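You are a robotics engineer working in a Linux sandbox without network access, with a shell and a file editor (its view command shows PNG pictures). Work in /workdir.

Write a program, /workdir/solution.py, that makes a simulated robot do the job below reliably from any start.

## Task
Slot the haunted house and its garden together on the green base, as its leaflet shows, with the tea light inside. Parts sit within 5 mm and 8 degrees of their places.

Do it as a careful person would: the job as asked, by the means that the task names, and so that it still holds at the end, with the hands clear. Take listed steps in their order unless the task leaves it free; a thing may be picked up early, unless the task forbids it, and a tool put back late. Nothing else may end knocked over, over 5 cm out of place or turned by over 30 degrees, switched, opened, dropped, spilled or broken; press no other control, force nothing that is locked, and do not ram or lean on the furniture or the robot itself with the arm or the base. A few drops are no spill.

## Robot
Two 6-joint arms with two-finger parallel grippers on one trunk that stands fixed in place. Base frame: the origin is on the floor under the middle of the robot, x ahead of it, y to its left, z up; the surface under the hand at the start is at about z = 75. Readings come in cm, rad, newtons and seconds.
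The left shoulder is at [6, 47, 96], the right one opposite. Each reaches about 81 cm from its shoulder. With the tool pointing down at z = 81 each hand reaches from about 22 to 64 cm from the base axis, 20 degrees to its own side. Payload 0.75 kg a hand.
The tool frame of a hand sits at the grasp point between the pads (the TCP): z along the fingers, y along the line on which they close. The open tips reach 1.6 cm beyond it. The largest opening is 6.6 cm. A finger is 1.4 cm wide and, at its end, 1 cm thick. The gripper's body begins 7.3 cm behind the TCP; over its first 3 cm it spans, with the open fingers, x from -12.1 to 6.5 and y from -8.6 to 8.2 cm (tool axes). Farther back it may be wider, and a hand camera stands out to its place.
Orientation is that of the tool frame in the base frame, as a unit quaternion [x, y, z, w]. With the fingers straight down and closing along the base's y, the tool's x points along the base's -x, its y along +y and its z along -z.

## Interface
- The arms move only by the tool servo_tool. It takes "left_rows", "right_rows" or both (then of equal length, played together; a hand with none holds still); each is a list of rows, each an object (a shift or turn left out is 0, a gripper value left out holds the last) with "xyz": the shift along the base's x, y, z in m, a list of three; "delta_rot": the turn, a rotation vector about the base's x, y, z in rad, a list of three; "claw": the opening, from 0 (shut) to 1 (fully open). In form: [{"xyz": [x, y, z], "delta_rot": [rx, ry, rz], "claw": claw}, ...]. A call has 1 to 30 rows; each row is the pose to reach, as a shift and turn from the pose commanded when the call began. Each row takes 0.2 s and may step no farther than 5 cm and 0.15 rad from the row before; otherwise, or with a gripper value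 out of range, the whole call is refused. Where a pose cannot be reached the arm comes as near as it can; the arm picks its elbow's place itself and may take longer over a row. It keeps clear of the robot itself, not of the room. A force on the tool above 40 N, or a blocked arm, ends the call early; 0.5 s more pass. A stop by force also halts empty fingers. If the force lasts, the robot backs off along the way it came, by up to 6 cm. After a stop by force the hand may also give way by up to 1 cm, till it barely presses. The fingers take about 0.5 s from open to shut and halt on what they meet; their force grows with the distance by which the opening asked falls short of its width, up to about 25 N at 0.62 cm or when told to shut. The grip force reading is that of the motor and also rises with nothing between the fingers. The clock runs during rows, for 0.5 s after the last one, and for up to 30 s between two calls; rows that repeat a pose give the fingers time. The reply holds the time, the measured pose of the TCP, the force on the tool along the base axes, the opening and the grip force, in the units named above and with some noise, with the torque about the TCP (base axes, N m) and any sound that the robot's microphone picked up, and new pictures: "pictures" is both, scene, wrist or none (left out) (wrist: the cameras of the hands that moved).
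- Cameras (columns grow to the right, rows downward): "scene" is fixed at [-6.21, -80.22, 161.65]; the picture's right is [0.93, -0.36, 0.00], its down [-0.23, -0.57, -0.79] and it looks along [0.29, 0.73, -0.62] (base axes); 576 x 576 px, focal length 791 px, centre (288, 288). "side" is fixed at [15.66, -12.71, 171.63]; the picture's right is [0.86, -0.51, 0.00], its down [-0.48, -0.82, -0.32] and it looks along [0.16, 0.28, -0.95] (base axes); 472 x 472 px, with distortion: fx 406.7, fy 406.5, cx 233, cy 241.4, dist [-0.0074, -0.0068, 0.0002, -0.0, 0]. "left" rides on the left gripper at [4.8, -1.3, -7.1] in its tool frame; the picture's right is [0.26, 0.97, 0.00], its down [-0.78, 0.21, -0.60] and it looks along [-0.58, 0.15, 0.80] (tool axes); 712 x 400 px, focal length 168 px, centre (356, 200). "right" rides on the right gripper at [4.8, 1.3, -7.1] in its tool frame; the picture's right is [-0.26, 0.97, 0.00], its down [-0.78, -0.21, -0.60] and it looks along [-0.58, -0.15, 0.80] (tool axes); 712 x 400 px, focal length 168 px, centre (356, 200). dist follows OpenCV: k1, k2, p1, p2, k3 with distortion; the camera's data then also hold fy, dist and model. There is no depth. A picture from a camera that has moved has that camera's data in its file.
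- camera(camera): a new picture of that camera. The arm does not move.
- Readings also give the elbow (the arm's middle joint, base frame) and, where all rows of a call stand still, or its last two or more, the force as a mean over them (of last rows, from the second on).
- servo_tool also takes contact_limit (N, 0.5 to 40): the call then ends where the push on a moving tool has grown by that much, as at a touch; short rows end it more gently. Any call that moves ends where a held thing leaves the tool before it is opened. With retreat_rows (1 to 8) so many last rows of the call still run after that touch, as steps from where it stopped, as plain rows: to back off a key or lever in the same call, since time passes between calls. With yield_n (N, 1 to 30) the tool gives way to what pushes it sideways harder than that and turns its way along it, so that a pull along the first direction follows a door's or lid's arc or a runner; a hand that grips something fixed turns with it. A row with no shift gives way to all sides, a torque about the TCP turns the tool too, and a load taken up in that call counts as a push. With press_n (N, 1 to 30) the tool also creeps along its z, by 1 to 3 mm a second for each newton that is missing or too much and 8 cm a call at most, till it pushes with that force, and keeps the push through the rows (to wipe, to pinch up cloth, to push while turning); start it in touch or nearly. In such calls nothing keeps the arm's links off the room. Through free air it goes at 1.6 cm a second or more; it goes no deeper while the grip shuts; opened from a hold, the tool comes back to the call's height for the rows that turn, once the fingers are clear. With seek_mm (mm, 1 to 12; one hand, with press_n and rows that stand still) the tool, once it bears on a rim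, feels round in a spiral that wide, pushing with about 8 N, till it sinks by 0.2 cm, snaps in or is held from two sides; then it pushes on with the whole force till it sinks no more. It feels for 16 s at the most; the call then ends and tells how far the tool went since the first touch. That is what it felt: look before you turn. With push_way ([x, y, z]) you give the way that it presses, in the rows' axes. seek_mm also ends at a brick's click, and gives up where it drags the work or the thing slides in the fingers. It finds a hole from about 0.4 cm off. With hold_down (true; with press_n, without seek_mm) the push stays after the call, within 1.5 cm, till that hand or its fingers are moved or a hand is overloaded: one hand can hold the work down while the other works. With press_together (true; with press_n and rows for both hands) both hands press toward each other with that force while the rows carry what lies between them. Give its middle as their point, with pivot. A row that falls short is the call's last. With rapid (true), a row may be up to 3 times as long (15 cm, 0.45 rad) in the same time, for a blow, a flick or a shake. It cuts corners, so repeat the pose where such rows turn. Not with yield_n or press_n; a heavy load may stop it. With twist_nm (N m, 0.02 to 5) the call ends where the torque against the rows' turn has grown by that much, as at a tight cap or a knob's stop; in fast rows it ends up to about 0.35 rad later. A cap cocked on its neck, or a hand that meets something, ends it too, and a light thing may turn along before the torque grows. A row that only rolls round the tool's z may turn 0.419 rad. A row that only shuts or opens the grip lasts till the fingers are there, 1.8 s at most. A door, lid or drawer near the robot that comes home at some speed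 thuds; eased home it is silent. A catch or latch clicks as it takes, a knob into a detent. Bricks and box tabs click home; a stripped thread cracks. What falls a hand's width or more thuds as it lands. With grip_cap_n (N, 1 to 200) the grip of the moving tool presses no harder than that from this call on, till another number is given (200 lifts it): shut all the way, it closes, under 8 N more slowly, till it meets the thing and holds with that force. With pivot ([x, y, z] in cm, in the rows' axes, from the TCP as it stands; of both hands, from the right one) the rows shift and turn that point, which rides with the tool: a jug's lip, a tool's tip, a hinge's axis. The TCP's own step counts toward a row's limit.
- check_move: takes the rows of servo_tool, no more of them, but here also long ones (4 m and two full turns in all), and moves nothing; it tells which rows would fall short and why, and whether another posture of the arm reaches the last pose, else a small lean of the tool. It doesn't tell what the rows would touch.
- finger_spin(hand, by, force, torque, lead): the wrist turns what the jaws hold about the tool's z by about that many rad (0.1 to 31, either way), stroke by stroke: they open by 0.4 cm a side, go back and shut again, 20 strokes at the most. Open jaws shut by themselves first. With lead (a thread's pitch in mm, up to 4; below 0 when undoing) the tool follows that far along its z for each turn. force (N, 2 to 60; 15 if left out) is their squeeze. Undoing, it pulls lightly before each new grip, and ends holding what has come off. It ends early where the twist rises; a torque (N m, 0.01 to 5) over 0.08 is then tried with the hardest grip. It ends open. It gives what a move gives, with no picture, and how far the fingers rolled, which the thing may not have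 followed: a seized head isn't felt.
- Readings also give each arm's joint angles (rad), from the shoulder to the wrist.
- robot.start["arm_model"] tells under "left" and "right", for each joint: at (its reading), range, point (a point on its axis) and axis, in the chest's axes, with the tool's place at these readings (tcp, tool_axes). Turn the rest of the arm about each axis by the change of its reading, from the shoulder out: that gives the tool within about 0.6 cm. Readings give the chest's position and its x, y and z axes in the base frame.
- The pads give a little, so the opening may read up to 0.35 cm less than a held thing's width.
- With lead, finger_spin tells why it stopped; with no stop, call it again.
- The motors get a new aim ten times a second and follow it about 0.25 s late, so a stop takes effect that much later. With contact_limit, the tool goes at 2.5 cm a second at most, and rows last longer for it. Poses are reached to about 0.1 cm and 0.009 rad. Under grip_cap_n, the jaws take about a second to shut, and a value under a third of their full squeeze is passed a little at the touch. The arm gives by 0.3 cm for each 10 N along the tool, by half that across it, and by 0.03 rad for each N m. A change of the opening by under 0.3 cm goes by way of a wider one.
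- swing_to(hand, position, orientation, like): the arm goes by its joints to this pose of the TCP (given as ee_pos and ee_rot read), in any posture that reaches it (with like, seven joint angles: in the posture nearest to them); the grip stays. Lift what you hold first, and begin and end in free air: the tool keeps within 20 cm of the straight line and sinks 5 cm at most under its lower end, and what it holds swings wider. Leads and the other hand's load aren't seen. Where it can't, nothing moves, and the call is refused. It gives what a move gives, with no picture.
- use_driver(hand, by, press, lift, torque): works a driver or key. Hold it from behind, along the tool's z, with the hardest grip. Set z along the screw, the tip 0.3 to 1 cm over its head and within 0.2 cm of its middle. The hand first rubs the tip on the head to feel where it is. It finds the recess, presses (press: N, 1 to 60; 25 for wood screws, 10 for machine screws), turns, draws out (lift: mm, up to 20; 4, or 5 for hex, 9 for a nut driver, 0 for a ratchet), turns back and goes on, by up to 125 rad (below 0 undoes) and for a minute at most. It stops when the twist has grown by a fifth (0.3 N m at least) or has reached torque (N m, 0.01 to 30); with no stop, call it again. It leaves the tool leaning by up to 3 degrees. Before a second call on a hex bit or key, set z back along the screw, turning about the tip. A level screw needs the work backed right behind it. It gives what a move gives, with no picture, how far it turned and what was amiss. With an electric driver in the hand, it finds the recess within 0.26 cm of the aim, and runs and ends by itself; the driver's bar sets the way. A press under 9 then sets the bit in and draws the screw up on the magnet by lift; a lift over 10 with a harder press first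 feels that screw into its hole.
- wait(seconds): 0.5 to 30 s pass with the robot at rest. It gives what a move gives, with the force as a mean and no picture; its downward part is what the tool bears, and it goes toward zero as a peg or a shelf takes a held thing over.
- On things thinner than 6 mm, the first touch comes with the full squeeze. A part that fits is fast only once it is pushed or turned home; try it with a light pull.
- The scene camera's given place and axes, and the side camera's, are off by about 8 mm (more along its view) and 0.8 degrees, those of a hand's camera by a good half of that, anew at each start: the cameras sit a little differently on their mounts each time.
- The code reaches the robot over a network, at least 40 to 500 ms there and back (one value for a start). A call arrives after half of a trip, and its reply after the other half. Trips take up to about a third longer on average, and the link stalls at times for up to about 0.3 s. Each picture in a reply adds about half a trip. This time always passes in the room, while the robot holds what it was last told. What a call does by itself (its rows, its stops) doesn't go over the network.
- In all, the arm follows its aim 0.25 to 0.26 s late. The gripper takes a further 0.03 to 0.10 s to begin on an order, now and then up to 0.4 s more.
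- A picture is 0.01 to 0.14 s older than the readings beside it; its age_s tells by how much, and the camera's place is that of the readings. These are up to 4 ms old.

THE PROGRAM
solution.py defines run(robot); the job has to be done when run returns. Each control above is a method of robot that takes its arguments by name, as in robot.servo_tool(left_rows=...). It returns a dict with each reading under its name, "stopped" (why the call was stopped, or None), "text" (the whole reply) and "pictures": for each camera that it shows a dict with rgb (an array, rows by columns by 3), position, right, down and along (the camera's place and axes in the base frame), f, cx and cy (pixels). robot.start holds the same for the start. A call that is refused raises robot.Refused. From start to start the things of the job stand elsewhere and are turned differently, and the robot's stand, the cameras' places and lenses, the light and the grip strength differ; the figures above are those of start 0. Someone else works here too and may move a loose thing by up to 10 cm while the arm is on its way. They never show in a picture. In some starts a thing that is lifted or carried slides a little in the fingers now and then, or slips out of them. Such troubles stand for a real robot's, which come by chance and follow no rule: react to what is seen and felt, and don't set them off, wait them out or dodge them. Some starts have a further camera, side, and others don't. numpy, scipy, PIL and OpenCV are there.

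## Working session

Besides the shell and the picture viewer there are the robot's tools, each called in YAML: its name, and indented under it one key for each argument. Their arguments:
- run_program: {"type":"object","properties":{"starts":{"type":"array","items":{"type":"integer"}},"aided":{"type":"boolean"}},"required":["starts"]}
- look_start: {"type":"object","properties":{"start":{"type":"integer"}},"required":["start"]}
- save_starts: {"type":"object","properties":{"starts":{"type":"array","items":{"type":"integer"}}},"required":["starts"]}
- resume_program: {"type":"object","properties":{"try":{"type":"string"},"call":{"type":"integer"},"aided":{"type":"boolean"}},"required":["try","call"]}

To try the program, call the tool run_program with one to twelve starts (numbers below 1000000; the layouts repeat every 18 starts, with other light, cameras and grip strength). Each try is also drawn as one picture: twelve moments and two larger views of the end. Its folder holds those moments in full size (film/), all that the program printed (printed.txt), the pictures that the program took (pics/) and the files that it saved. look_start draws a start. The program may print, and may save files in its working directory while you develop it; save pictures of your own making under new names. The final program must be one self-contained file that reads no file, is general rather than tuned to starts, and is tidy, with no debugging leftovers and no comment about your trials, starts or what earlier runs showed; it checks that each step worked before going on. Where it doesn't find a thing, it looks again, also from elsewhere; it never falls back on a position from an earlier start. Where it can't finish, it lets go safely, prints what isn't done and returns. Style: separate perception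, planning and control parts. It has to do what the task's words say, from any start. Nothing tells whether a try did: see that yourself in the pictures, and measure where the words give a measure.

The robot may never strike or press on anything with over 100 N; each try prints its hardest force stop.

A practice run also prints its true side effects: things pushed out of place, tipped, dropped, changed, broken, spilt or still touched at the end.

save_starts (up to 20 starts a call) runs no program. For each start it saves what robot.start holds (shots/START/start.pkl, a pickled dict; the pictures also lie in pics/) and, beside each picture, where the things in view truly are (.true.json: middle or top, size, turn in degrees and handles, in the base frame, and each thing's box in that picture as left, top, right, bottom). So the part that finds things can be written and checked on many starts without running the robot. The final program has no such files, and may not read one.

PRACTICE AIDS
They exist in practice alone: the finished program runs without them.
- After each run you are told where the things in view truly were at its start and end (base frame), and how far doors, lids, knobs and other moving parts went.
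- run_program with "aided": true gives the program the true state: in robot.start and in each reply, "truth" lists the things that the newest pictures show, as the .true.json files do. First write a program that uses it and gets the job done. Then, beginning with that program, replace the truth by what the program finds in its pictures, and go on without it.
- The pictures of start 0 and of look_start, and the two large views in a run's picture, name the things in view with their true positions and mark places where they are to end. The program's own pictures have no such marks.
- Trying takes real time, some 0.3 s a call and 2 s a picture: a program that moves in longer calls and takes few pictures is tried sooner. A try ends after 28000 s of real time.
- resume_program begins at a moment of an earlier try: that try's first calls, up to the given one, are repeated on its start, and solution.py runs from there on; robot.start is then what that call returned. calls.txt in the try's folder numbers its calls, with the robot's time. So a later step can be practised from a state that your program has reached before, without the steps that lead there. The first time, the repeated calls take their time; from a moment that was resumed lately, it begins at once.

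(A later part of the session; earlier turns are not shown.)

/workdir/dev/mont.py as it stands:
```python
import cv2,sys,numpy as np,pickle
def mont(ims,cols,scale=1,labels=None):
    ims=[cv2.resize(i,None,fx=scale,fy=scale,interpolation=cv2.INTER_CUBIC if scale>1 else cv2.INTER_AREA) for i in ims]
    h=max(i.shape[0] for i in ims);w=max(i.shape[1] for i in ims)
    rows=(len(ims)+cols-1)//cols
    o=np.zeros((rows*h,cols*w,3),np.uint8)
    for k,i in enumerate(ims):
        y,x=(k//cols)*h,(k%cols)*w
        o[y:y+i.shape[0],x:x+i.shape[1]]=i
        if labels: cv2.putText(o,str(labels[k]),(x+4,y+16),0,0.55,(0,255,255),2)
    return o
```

```bash
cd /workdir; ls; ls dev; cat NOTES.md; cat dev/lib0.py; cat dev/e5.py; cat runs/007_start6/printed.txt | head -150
```

```text
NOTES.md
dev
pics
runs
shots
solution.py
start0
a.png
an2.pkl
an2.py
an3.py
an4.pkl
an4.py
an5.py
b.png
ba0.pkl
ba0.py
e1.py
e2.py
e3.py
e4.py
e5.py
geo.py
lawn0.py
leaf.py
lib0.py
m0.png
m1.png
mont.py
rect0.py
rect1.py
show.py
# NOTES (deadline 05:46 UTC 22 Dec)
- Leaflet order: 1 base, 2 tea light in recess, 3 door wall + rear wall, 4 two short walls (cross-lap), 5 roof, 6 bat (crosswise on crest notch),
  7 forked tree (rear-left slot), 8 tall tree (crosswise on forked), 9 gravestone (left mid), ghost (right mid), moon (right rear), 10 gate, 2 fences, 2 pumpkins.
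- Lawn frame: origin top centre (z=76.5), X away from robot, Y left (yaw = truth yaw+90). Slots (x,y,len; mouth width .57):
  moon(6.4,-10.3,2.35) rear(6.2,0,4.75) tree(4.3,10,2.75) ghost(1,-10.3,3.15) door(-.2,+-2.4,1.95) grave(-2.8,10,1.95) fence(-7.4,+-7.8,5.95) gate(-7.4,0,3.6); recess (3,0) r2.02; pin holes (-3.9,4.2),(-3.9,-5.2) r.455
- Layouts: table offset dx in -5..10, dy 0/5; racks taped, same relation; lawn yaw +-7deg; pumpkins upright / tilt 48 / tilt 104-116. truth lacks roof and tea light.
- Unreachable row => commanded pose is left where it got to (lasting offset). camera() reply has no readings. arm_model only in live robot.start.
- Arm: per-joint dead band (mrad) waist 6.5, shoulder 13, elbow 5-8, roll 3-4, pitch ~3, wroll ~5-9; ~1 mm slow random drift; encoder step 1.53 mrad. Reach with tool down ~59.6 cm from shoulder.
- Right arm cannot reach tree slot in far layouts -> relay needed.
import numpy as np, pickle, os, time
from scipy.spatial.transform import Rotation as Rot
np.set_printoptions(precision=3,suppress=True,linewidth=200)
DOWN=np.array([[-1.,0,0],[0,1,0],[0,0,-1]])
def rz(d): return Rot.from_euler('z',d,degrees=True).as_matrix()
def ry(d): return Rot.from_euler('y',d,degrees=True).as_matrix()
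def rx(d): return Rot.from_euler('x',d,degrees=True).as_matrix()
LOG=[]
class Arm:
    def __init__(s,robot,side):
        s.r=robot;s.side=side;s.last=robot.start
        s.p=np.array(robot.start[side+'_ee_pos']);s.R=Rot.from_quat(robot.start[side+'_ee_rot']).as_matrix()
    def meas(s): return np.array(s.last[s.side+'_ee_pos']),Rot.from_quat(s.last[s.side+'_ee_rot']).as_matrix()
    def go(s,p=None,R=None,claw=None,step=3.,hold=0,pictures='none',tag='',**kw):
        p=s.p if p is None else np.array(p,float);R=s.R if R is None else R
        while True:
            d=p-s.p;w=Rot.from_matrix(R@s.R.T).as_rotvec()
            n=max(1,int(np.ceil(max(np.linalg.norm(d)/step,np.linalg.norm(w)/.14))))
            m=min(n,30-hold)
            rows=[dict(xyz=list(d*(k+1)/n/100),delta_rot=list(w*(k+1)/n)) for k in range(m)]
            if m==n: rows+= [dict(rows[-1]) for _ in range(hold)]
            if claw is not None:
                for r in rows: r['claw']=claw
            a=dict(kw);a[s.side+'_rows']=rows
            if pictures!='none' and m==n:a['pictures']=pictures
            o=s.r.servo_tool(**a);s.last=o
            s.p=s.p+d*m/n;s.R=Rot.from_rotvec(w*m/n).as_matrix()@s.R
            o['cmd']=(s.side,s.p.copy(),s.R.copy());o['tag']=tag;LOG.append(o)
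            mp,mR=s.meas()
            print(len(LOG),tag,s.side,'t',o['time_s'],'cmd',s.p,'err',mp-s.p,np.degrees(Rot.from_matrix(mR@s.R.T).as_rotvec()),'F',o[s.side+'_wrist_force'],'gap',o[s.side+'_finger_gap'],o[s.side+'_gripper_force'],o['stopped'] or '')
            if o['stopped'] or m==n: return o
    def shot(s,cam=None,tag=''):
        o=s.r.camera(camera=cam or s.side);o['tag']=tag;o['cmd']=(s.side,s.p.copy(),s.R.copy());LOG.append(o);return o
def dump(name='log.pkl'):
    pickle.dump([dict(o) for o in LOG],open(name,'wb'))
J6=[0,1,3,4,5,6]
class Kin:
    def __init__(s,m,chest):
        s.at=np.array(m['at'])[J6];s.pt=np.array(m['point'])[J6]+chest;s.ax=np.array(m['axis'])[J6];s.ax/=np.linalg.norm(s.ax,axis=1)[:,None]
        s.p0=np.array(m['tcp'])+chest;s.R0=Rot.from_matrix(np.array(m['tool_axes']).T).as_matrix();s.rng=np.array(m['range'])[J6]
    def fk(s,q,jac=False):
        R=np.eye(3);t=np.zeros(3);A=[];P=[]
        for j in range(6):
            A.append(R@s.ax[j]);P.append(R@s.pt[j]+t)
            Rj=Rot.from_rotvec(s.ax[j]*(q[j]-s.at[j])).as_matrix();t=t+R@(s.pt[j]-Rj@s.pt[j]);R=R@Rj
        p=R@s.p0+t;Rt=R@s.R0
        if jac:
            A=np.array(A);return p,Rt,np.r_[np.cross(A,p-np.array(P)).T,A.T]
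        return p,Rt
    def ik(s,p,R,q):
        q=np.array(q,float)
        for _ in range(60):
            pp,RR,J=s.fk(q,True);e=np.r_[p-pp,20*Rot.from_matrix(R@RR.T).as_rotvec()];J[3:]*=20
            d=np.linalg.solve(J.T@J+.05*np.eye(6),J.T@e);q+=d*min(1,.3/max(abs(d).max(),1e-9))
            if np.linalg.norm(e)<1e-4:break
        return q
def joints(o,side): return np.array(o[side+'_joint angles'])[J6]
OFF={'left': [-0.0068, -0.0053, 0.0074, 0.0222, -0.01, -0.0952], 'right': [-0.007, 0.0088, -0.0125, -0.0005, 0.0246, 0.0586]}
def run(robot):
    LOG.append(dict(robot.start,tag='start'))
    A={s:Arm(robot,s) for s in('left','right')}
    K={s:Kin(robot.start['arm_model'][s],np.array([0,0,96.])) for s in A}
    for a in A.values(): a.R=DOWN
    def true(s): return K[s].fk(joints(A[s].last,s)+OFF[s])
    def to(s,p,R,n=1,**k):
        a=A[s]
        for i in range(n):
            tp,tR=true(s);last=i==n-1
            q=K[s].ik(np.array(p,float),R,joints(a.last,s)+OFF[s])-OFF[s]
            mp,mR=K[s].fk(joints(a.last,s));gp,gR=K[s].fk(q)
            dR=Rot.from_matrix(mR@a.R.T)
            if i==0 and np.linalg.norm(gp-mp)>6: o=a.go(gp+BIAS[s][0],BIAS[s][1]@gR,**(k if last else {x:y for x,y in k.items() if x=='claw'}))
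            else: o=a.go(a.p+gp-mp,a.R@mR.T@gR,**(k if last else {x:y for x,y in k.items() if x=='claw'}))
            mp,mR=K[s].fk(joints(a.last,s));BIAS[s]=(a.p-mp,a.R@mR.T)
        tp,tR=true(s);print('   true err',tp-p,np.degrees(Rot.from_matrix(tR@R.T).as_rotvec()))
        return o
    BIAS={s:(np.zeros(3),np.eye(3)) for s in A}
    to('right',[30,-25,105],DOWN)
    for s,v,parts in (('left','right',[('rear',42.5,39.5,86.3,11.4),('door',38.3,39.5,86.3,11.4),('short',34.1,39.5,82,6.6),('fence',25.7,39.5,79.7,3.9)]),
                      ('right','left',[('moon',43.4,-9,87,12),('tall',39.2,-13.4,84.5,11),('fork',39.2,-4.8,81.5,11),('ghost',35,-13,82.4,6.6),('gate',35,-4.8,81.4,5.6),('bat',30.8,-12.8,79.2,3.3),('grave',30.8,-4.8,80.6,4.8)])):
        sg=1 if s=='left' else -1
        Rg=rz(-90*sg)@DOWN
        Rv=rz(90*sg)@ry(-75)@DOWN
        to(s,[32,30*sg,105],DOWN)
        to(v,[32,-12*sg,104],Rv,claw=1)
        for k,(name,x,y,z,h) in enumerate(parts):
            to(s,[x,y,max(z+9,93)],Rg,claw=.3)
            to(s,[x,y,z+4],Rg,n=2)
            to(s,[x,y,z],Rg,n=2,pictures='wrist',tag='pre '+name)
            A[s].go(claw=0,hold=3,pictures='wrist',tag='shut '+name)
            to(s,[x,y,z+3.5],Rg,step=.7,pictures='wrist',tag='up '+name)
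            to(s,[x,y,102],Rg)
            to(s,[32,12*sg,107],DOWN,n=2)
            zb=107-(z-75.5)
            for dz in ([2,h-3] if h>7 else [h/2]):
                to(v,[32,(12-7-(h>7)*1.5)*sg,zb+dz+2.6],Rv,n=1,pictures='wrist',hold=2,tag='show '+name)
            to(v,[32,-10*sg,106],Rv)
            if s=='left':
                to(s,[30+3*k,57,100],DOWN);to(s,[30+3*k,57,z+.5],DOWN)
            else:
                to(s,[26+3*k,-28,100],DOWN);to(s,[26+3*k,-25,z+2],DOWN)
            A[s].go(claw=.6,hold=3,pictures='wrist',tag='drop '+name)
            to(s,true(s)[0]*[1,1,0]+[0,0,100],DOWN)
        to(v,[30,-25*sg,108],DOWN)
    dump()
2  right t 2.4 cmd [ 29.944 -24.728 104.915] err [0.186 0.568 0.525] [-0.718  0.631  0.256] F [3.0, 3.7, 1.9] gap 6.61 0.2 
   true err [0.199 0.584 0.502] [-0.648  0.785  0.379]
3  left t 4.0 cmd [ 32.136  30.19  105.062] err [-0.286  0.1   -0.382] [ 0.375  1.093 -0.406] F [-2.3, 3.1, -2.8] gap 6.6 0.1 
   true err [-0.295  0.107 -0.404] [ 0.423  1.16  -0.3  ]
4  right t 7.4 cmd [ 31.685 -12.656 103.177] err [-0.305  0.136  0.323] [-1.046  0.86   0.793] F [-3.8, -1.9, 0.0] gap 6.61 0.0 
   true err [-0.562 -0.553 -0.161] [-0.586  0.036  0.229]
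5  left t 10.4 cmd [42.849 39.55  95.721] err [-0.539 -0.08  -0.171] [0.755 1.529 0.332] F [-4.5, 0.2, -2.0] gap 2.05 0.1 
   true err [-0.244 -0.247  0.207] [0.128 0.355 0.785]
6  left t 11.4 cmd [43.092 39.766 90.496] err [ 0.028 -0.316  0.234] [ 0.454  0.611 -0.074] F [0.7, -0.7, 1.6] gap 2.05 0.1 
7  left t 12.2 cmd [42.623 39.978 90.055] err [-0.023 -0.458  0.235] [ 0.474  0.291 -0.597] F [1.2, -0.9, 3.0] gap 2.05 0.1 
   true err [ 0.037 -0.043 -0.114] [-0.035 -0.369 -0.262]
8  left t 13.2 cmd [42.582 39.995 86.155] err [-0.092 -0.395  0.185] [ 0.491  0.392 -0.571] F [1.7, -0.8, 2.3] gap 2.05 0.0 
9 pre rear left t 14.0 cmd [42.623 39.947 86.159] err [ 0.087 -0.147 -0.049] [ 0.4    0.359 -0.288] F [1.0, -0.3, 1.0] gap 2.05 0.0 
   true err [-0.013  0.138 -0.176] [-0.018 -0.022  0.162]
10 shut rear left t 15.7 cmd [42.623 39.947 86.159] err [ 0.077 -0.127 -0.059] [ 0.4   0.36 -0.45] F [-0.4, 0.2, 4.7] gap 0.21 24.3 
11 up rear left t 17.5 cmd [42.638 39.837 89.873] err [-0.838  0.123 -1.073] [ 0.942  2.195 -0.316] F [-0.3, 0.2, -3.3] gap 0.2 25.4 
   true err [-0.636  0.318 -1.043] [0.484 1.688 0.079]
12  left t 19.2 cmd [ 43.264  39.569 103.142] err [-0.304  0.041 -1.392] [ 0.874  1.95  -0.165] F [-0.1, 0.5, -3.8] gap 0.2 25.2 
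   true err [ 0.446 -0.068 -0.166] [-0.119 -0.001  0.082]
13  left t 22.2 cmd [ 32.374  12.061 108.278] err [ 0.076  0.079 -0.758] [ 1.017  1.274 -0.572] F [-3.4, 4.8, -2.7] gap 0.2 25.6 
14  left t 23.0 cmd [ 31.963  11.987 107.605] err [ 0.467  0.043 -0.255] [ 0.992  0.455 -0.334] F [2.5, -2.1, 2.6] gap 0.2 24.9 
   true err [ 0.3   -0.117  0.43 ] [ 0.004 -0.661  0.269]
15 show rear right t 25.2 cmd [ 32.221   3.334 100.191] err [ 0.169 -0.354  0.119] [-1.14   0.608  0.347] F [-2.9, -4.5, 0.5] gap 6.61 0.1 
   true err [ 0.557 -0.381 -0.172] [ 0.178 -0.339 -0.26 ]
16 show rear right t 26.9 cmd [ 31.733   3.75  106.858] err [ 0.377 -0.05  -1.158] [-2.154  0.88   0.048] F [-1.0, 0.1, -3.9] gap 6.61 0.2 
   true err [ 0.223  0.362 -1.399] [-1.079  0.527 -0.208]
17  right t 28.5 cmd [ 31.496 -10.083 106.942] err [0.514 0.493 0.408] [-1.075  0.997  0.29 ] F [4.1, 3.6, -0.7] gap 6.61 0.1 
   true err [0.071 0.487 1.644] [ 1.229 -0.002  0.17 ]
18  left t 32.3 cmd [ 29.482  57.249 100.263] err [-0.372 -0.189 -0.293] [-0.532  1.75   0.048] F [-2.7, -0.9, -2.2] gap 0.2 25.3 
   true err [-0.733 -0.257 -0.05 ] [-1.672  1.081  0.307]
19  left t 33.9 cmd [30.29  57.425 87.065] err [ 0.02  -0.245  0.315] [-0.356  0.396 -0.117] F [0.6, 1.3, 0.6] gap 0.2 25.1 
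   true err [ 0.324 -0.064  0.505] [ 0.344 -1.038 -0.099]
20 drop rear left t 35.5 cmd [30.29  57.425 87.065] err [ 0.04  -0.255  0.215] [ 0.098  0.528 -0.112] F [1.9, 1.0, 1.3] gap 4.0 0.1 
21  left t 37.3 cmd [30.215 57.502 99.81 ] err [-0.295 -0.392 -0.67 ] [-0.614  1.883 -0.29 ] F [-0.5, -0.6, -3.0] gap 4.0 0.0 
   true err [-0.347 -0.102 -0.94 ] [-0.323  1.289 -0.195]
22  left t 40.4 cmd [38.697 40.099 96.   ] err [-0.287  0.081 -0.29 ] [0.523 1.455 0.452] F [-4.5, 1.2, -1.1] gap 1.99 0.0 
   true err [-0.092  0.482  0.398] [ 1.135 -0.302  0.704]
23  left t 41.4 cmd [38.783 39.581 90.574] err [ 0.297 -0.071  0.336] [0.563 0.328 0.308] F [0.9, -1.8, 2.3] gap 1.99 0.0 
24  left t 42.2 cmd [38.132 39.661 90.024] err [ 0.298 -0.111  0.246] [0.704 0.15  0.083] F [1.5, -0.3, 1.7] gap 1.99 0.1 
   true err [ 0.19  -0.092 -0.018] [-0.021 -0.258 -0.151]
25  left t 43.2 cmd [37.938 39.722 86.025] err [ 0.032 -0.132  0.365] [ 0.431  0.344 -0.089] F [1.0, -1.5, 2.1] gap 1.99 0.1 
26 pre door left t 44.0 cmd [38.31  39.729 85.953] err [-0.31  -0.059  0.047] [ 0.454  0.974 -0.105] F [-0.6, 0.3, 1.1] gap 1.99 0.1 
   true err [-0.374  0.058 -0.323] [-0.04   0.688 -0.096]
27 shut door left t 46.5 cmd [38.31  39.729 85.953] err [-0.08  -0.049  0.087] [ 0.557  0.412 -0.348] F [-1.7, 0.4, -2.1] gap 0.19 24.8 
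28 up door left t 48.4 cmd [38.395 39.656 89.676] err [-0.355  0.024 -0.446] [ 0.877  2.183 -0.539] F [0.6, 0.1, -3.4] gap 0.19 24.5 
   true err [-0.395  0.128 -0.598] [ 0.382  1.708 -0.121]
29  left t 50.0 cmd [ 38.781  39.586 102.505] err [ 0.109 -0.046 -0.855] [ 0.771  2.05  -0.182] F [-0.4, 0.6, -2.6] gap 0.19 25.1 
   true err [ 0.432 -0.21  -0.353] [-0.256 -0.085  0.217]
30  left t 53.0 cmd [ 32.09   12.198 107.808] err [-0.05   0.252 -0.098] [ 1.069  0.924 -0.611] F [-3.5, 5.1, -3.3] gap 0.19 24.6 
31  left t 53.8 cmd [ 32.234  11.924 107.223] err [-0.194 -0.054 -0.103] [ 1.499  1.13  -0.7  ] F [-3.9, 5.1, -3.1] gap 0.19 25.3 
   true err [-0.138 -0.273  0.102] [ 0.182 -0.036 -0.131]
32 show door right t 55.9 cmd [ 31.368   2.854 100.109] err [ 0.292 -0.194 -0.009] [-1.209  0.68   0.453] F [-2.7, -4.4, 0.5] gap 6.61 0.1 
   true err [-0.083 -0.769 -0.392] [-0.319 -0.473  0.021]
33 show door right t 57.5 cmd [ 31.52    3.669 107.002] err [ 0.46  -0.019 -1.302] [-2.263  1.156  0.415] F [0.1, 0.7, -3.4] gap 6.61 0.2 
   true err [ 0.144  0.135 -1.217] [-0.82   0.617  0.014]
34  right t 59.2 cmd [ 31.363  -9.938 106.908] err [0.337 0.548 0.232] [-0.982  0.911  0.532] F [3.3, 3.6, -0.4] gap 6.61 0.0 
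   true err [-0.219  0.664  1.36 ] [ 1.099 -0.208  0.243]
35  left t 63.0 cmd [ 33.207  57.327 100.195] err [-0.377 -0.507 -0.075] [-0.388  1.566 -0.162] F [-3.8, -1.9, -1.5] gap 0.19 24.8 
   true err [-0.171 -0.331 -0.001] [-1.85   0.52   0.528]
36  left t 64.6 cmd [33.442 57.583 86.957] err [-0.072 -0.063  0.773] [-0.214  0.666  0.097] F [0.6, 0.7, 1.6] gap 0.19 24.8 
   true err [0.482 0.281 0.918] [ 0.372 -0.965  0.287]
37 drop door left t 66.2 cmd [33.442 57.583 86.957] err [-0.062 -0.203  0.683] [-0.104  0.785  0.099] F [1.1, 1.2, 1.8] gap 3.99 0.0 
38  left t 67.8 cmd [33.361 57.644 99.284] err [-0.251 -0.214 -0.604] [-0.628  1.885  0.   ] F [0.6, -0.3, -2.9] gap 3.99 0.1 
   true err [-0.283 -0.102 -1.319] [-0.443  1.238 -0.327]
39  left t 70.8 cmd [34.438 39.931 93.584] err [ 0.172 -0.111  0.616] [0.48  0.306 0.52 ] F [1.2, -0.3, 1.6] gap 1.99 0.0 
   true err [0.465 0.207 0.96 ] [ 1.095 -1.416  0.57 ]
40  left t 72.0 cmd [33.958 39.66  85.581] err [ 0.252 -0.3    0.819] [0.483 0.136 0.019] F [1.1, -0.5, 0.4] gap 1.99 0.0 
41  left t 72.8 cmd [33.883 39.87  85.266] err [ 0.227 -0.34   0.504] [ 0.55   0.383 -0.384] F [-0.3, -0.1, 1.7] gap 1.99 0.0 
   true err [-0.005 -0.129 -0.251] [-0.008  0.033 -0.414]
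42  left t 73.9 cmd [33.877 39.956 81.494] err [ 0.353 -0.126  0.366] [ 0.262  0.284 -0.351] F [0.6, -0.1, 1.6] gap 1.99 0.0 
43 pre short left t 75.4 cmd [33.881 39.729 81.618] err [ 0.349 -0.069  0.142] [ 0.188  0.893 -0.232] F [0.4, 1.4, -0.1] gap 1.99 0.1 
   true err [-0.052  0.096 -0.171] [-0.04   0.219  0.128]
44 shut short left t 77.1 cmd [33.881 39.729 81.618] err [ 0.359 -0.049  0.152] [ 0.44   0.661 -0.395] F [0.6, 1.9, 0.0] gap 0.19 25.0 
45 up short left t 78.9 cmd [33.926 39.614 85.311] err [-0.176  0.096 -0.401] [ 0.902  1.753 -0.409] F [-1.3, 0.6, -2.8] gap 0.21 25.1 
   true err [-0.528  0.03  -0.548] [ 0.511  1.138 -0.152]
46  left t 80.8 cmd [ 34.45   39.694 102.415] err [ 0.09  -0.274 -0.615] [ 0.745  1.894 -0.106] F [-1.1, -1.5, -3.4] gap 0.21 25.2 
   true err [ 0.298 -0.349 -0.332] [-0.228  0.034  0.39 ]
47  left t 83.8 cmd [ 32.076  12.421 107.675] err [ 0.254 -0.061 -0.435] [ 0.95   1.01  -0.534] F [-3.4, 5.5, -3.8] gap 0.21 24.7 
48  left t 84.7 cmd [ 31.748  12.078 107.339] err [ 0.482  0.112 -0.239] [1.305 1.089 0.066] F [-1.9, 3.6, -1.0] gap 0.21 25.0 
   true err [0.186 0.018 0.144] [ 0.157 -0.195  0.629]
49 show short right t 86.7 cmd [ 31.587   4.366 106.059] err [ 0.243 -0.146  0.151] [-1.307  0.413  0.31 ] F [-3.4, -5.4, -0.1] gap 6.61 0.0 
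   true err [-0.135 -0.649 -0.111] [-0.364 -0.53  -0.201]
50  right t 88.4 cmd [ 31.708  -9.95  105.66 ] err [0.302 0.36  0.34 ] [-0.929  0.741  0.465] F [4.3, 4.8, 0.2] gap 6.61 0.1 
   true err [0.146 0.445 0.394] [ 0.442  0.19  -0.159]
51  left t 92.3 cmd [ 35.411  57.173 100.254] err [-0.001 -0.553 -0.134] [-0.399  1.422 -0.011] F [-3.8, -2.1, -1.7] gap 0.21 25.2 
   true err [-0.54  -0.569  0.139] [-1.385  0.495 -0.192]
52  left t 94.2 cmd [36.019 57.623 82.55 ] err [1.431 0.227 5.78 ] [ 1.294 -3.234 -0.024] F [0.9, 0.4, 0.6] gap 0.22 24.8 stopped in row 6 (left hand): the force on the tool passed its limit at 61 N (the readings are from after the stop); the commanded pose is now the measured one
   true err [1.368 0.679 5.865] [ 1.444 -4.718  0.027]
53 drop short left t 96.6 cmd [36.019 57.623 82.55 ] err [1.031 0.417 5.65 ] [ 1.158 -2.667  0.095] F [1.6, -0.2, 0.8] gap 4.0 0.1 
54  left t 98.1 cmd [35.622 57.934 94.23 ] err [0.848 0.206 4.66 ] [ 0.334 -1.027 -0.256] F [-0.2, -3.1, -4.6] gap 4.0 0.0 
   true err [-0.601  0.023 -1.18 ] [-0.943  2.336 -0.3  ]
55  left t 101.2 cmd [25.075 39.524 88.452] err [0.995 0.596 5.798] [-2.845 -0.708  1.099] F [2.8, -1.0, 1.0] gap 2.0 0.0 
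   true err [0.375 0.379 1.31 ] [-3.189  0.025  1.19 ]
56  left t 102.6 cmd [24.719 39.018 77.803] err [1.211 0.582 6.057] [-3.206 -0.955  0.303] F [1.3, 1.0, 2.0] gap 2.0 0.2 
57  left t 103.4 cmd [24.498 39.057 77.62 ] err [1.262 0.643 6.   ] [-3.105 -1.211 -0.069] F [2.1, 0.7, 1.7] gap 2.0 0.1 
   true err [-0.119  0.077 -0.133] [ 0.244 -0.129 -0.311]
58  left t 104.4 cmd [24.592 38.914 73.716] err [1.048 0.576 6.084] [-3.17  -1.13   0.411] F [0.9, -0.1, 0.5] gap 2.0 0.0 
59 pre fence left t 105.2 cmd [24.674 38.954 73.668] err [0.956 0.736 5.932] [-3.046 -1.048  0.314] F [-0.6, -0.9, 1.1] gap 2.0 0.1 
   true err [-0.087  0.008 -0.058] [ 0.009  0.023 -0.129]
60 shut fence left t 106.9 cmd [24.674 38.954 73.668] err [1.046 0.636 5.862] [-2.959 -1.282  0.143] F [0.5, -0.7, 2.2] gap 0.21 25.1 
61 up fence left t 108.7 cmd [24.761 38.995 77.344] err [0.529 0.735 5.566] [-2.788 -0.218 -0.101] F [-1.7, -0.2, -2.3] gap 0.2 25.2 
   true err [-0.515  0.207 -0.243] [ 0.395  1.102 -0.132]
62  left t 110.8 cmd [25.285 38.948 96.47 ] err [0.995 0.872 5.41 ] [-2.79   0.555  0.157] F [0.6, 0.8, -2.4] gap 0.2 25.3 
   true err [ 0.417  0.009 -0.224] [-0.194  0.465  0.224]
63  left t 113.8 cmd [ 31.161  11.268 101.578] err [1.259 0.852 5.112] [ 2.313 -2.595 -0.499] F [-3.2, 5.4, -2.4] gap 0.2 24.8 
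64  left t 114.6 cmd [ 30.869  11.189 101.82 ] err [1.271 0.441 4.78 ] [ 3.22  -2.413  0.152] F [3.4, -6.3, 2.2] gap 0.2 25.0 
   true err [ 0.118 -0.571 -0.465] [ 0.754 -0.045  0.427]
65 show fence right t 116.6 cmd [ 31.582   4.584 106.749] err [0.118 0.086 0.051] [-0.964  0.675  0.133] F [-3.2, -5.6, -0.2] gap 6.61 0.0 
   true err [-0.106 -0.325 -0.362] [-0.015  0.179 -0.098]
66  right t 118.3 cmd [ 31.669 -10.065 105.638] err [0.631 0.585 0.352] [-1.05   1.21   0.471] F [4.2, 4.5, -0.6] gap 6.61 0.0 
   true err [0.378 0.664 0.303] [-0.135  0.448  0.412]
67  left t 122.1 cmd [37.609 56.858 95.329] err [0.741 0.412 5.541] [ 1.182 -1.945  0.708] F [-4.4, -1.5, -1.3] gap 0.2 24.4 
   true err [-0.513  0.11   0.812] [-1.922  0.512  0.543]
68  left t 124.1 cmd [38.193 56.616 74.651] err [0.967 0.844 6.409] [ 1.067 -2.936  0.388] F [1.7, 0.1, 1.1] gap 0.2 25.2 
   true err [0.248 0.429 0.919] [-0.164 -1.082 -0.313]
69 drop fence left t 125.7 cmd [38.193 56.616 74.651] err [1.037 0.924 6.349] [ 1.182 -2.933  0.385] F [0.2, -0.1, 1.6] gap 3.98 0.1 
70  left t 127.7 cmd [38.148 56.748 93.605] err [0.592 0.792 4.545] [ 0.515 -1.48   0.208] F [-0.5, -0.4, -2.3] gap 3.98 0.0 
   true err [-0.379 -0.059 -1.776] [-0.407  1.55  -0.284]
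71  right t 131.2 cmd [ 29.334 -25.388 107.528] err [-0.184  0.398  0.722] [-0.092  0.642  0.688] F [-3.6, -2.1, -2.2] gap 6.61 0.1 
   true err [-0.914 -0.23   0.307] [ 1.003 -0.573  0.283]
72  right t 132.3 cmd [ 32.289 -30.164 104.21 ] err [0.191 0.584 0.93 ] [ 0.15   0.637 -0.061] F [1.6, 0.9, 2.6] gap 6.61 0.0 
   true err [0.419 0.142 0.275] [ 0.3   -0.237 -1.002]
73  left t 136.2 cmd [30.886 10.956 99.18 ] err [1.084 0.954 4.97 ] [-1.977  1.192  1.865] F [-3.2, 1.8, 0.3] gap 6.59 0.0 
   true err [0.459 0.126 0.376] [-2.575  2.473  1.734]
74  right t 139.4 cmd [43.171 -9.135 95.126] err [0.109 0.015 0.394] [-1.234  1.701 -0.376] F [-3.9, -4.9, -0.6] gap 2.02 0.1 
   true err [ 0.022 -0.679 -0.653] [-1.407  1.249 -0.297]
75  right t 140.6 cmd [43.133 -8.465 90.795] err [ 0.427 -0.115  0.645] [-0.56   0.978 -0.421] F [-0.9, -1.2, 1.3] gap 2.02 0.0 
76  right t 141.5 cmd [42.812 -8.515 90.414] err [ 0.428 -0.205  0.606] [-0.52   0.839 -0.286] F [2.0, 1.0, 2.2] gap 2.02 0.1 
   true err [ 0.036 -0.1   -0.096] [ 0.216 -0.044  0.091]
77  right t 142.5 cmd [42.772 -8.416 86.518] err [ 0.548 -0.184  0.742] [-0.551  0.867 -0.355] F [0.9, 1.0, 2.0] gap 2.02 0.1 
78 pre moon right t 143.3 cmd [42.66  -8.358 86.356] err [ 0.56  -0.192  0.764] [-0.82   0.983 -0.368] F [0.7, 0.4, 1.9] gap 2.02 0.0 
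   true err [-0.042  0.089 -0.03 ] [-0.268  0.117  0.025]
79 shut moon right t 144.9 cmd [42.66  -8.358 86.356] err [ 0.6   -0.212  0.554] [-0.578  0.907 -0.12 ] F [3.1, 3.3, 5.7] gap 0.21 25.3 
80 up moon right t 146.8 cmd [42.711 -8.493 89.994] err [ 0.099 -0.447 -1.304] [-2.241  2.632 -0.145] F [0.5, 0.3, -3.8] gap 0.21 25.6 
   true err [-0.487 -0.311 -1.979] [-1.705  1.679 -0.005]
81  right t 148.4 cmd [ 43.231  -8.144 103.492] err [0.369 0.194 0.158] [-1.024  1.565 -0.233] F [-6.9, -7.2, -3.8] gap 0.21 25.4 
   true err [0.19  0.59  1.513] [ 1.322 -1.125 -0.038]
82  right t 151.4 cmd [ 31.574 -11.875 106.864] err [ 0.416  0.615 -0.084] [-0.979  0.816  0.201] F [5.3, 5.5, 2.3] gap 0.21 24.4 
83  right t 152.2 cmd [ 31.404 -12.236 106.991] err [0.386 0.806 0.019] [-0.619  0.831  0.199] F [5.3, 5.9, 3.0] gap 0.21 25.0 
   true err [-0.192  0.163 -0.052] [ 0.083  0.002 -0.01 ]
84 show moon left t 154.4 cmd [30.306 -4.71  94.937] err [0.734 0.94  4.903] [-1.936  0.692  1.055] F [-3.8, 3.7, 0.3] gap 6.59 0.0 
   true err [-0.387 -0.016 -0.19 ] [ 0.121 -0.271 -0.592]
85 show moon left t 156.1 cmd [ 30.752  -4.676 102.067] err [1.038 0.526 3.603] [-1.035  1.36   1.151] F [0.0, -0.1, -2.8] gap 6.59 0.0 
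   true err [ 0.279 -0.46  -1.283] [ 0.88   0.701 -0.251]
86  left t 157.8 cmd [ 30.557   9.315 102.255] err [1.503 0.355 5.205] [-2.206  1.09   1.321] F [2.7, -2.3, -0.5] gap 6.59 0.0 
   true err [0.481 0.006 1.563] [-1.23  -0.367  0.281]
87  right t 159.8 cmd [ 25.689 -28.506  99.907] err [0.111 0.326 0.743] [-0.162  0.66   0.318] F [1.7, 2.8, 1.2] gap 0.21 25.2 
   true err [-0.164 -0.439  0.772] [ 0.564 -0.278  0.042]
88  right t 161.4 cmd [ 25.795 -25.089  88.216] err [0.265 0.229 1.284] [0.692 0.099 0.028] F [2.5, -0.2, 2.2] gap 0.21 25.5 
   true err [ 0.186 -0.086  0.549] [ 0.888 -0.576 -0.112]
```

```bash
cd /workdir; cat dev/lawn0.py dev/geo.py dev/show.py dev/rect1.py dev/an5.py; ls runs/007_start6 runs/007_start6/pics | head -80
```

```text
import sys;sys.path.insert(0,'dev')
from geo import *
from scipy.optimize import least_squares
from scipy.spatial.transform import Rotation as Rot
from scipy.ndimage import map_coordinates, gaussian_filter1d
slots=np.array([[6.4,-10.3,2.35],[6.2,0,4.73],[4.3,10.0,2.73],[1.0,-10.3,3.13],[-.2,2.4,1.93],[-.2,-2.4,1.93],[-2.8,10.0,1.93],[-7.4,7.8,5.93],[-7.4,-7.8,5.93]])
def model():
    P=[];N=[]
    def seg(a,b,n,m=.12):
        a=np.array(a,float);b=np.array(b,float);L=np.linalg.norm(b-a);k=n[2]
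        for t in np.linspace(m/L,1-m/L,k): P.append(a+(b-a)*t);N.append(n[:2])
    w=.575/2
    for x,y,l in slots:
        k=int(l*4);l=l/2
        seg((x+w,y-l),(x+w,y+l),(1,0,k),.2);seg((x-w,y-l),(x-w,y+l),(-1,0,k),.2)
        seg((x-w,y+l),(x+w,y+l),(0,1,2),.22);seg((x-w,y-l),(x+w,y-l),(0,-1,2),.22)
    for i,(x,y,r) in enumerate([(3,0,2.02),(-3.9,4.2,.455),(-3.9,-5.2,.455)]):
        for a in np.linspace(0,2*np.pi,40 if i==0 else 10,endpoint=False): P.append((x+r*np.cos(a),y+r*np.sin(a)));N.append((np.cos(a),np.sin(a)))
    for s in(1,-1):
        seg((s*8.95,-13.5),(s*8.95,13.5),(-s,0,30),.4);seg((-9,s*13.45),(9,s*13.45),(0,-s,20),.4)
    P=np.array(P);N=np.array(N,float)
    return np.c_[P,np.zeros(len(P))],np.c_[N,np.zeros(len(P))]
P0,N0=model()
def campose(c,x):
    R=np.c_[c['right'],c['down'],c['along']];return c['position']+x[:3],Rot.from_rotvec(x[3:]).as_matrix()@Rot.from_matrix(R).as_matrix()
def proj(c,x,P):
    p,R=campose(c,x);q=(P-p)@R
    return q[:,:2]/np.maximum(q[:,2:],.1)*c['f']+[c['cx']-.5,c['cy']-.5]
def measure(c,x,P,N,rad):
    u=proj(c,x,P);T=np.cross(N,[0,0,1]);t=proj(c,x,P+.01*T)-u;n=np.c_[t[:,1],-t[:,0]];n/=np.linalg.norm(n,axis=1)[:,None]+1e-9
    n*=np.sign(((proj(c,x,P+.01*N)-u)*n).sum(1))[:,None]
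    s=np.arange(-rad-2,rad+2.01,.25);U=(u[:,None]+s[None,:,None]*n[:,None]).clip(-10,2000).astype(np.float32)
    pr=cv2.remap(c['rgb'].astype(np.float32),U[...,0],U[...,1],cv2.INTER_LINEAR)
    gr=gaussian_filter1d(pr,2.5,axis=1,order=1);m=np.linalg.norm(gr,axis=2)*4
    G=(pr[...,1]>pr[...,0]+4)&(pr[...,1]>pr[...,2]+30)
    ok=np.roll(G,-8,1)&~np.roll(G,5,1);m2=m*ok;m2[:,:8]=0;m2[:,-8:]=0
    k=(m2*np.exp(-.5*(s/rad)**2)).argmax(1).clip(1,len(s)-2);r=np.arange(len(k))
    a,b,cc=m[r,k-1],m[r,k],m[r,k+1];d=s[k]+.25*.5*(a-cc)/np.minimum(a-2*b+cc,-1e-6)
    good=(m2[r,k]>12)&(b>=a)&(b>=cc)&(u[:,0]>3)&(u[:,0]<708)&(u[:,1]>3)&(u[:,1]<396)
    return good,u+d[:,None]*n,n
def locate(c,org,yaw,x0=None,tries=12):
    Rz=Rot.from_euler('z',yaw,degrees=True).as_matrix();P=P0@Rz.T+org;N=N0@Rz.T;best=None
    inits=([x0] if x0 is not None else [])+[np.zeros(6)]+[np.random.randn(6)*[.4,.4,.4,.03,.03,.03] for _ in range(tries)]
    for x in inits:
        for rad in (16,12,8,5,3,2,2):
            good,m,n=measure(c,x,P,N,rad)
            x=least_squares(lambda x:np.r_[((proj(c,x,P)-m)*n).sum(1)[good],x[:3]/3,x[3:]/.2],x,loss='cauchy',f_scale=rad/4).x
        sc=(np.abs(((proj(c,x,P)-m)*n).sum(1)[good])<.7).sum()
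        if best is None or sc>best[0]:best=(sc,x)
        if sc>150 and sc>.9*good.sum():break
    return best
import numpy as np, json, pickle, cv2
np.set_printoptions(precision=2,suppress=True,linewidth=200)
def ray(c,u,v):
    d=np.array(c['along'])+np.array(c['right'])*(u-c['cx'])/c['f']+np.array(c['down'])*(v-c['cy'])/c['f']
    return np.array(c['position']),d/np.linalg.norm(d)
def onz(c,u,v,z):
    o,d=ray(c,u,v); return o+d*(z-o[2])/d[2]
def tri(rays):
    A=np.zeros((3,3));b=np.zeros(3)
    for o,d in rays:
        M=np.eye(3)-np.outer(d,d);A+=M;b+=M@o
    return np.linalg.solve(A,b)
import sys;sys.path.insert(0,'dev')
from mont import *
# show.py run cam idx,idx,.. cols scale [crop x0,y0,x1,y1]
log=pickle.load(open(f'runs/{sys.argv[1]}/log.pkl','rb'))
idx=[int(i) for i in sys.argv[3].split(',')]
ims=[];lab=[]
for i in idx:
    for cam in sys.argv[2].split(','):
        p=log[i-1].get('pictures') or {}
        if cam in p:
            im=p[cam]['rgb'][:,:,::-1]
            if len(sys.argv)>6:
                x0,y0,x1,y1=map(int,sys.argv[6].split(','));im=im[y0:y1,x0:x1]
            ims.append(np.ascontiguousarray(im));lab.append(f"{i} {log[i-1].get('tag','')}")
cv2.imwrite('dev/a.png',mont(ims,int(sys.argv[4]),float(sys.argv[5]),lab))
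from lawn0 import *
from mont import mont
log=pickle.load(open('runs/006_start6/log.pkl','rb'));out=pickle.load(open('dev/an4.pkl','rb'))
def rect(k,o,U,V,w,h,S):
    c=log[k[0]-1]['pictures'][k[1]];x=out[k][1]
    a,b=np.meshgrid(np.arange(int(w*S))/S,np.arange(int(h*S))/S)
    P=np.array(o)+a.reshape(-1,1)*U+b.reshape(-1,1)*V
    u=proj(c,x,P).astype(np.float32).reshape(*a.shape,2)
    im=cv2.remap(c['rgb'][...,::-1].copy(),u[...,0],u[...,1],cv2.INTER_CUBIC)
    return im
if __name__=='__main__':
    ims=[rect(k,o,[0,-1,0],[-1,0,0],24,34,25) for k,o in(((4,'left'),(49,51,76.5)),((28,'right'),(49,3,76.5)),((29,'right'),(49,3,76.5)))]
    cv2.imwrite('dev/a.png',mont(ims,3))
from lawn0 import *
from lib0 import *
log=pickle.load(open('runs/006_start6/log.pkl','rb'));out=pickle.load(open('dev/an4.pkl','rb'))
np.set_printoptions(linewidth=220,formatter={'float':lambda v:'%5.2f'%v})
cal={}
for s in('left','right'):
    K=Kin(log[0]['arm_model'][s],np.array([0,0,96.]))
    D=[];M=[]
    for (i,ss),(sc,x) in out.items():
        if ss!=s: continue
        c=log[i-1]['pictures'][s];q=joints(log[i-1],s);p,R=K.fk(q);pc,Rc=campose(c,x*0)
        M.append(np.r_[R.T@(pc-p),Rot.from_matrix(R.T@Rc).as_rotvec(),p-log[i-1][s+'_ee_pos']])
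        if sc>105 and abs(x[:3]).max()<2: D.append((i,q,*campose(c,x),sc))
    M=np.array(M);print(s,'mount',['%.4f'%v for v in M.mean(0)],M.std(0)*10);m0=M.mean(0)
    def pred(z,q):
        p,R,J=K.fk(q,True)
        sag=np.zeros(6)
        sag[1:]=z[12:17]*J[2,1:]/30
        p,R=K.fk(q+z[:6]+sag)
        return p+R@(m0[:3]+z[6:9]),R@Rot.from_rotvec(z[9:12]).as_matrix()@Rot.from_rotvec(m0[3:6]).as_matrix()
    def res(z):
        r=[]
        for i,q,pc,Rc,sc in D:
            p,R=pred(z,q);r.append(np.r_[(pc-p)*10,np.degrees(Rot.from_matrix(Rc@R.T).as_rotvec())])
        return np.array(r)
    for sg in (1e-5,.02):
        sig=np.r_[[.06]*6,[.27]*3,[.005]*3,[sg]*5]
        r=least_squares(lambda z:np.r_[(res(z)/[1,1,1,.3,.3,.3]).ravel(),z/sig],np.zeros(17),loss='soft_l1')
        z=r.x;print(np.degrees(z[:6]),z[6:9],np.degrees(z[9:12]),np.degrees(z[12:]),'rms',res(z).std(0))
        if sg<.001: cal[s]=z[:6]
    for d,e in zip(D,res(z)): print(d[0],d[4],e)
print({k:[round(float(a),4) for a in v] for k,v in cal.items()})
runs/007_start6:
calls.txt
film
film.png
log.pkl
pics
printed.txt
solution.py

runs/007_start6/pics:
000_left.json
000_left.png
000_right.json
000_right.png
000_scene.json
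000_scene.png
000_side.json
000_side.png
010_left.json
010_left.png
011_left.json
011_left.png
012_left.json
012_left.png
017_right.json
017_right.png
019_right.json
019_right.png
024_left.json
024_left.png
031_left.json
031_left.png
032_left.json
032_left.png
034_left.json
034_left.png
039_right.json
039_right.png
040_right.json
040_right.png
046_left.json
046_left.png
053_left.json
053_left.png
054_left.json
054_left.png
056_left.json
056_left.png
061_right.json
061_right.png
066_left.json
066_left.png
074_left.json
074_left.png
075_left.json
075_left.png
076_left.json
076_left.png
081_right.json
081_right.png
086_left.json
086_left.png
097_right.json
097_right.png
098_right.json
098_right.png
100_right.json
100_right.png
104_left.json
104_left.png
106_left.json
106_left.png
110_right.json
110_right.png
117_right.json
117_right.png
118_right.json
118_right.png
120_right.json
120_right.png
```

```bash
cd /workdir; sed -n 150,400p runs/007_start6/printed.txt | grep -E "show|shut|stop" | cut -c1-170; python3 dev/show.py 007_start6 right 15,16,32,33,49,65 2 1.3
```

```text
96 shut tall right t 172.7 cmd [ 39.191 -13.44   83.619] err [-0.131  0.25   0.861] [-0.705  0.884  0.168] F [-0.5, 1.0, 6.4] gap 0.28 24.6 
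101 show tall left t 182.3 cmd [29.952 -4.237 97.343] err [1.098 1.157 4.787] [-2.225  1.081  1.365] F [-3.4, 3.4, 0.1] gap 6.59 0.1 
102 show tall left t 183.9 cmd [ 30.415  -4.923 103.554] err [1.395 0.803 3.606] [-0.885  1.261  1.612] F [0.0, 0.3, -3.0] gap 6.59 0.1 
113 shut fork right t 201.1 cmd [38.795 -4.695 80.568] err [0.205 0.315 0.732] [-0.566  0.648  0.178] F [3.2, 3.4, 5.8] gap 0.23 24.8 
118 show fork left t 211.0 cmd [ 30.316  -4.258 100.186] err [1.034 0.908 4.864] [-1.985  0.303  0.918] F [-2.3, 4.9, -0.5] gap 6.59 0.1 
119 show fork left t 212.6 cmd [ 30.484  -4.739 106.552] err [1.716 0.649 3.518] [-0.834  1.248  1.562] F [0.8, 0.9, -2.1] gap 6.59 0.2 
130 shut ghost right t 229.8 cmd [ 34.652 -12.73   81.774] err [ 0.058 -0.06   0.466] [-0.481  0.607 -0.144] F [0.1, 0.0, 2.9] gap 0.2 24.7 
135 show ghost left t 239.4 cmd [ 30.11   -5.365 100.885] err [0.8   0.905 4.935] [-2.242  0.52   0.99 ] F [-2.7, 4.9, -1.3] gap 6.59 0.0 
146 shut gate right t 256.7 cmd [35.077 -4.744 80.829] err [-0.327  0.164  0.311] [-0.816  1.081  0.089] F [-1.2, 0.6, 6.8] gap 0.16 25.0 
151 show gate left t 266.4 cmd [ 30.193  -5.804 100.987] err [0.777 0.964 4.803] [-2.259  0.749  1.041] F [-3.6, 4.4, -0.4] gap 6.59 0.2 
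162 shut bat right t 284.2 cmd [ 30.883 -12.802  78.6  ] err [-0.233 -0.138  0.36 ] [-0.579  0.958  0.14 ] F [-0.8, -2.7, 1.6] gap 0.29 25.5 
167 show bat left t 294.0 cmd [ 30.118  -5.618 102.252] err [1.262 1.028 4.878] [-1.779  0.737  1.279] F [-3.0, 5.6, -1.4] gap 6.59 0.0 
178 shut grave right t 311.8 cmd [30.648 -4.756 80.134] err [-0.048  0.306  0.566] [-0.322  0.526  0.595] F [1.3, 2.3, 4.3] gap 0.18 24.5 
183 show grave left t 321.5 cmd [ 30.124  -5.517 101.904] err [1.226 0.917 5.106] [-1.941  0.413  1.067] F [-3.5, 4.3, -0.4] gap 6.59 0.1 
```

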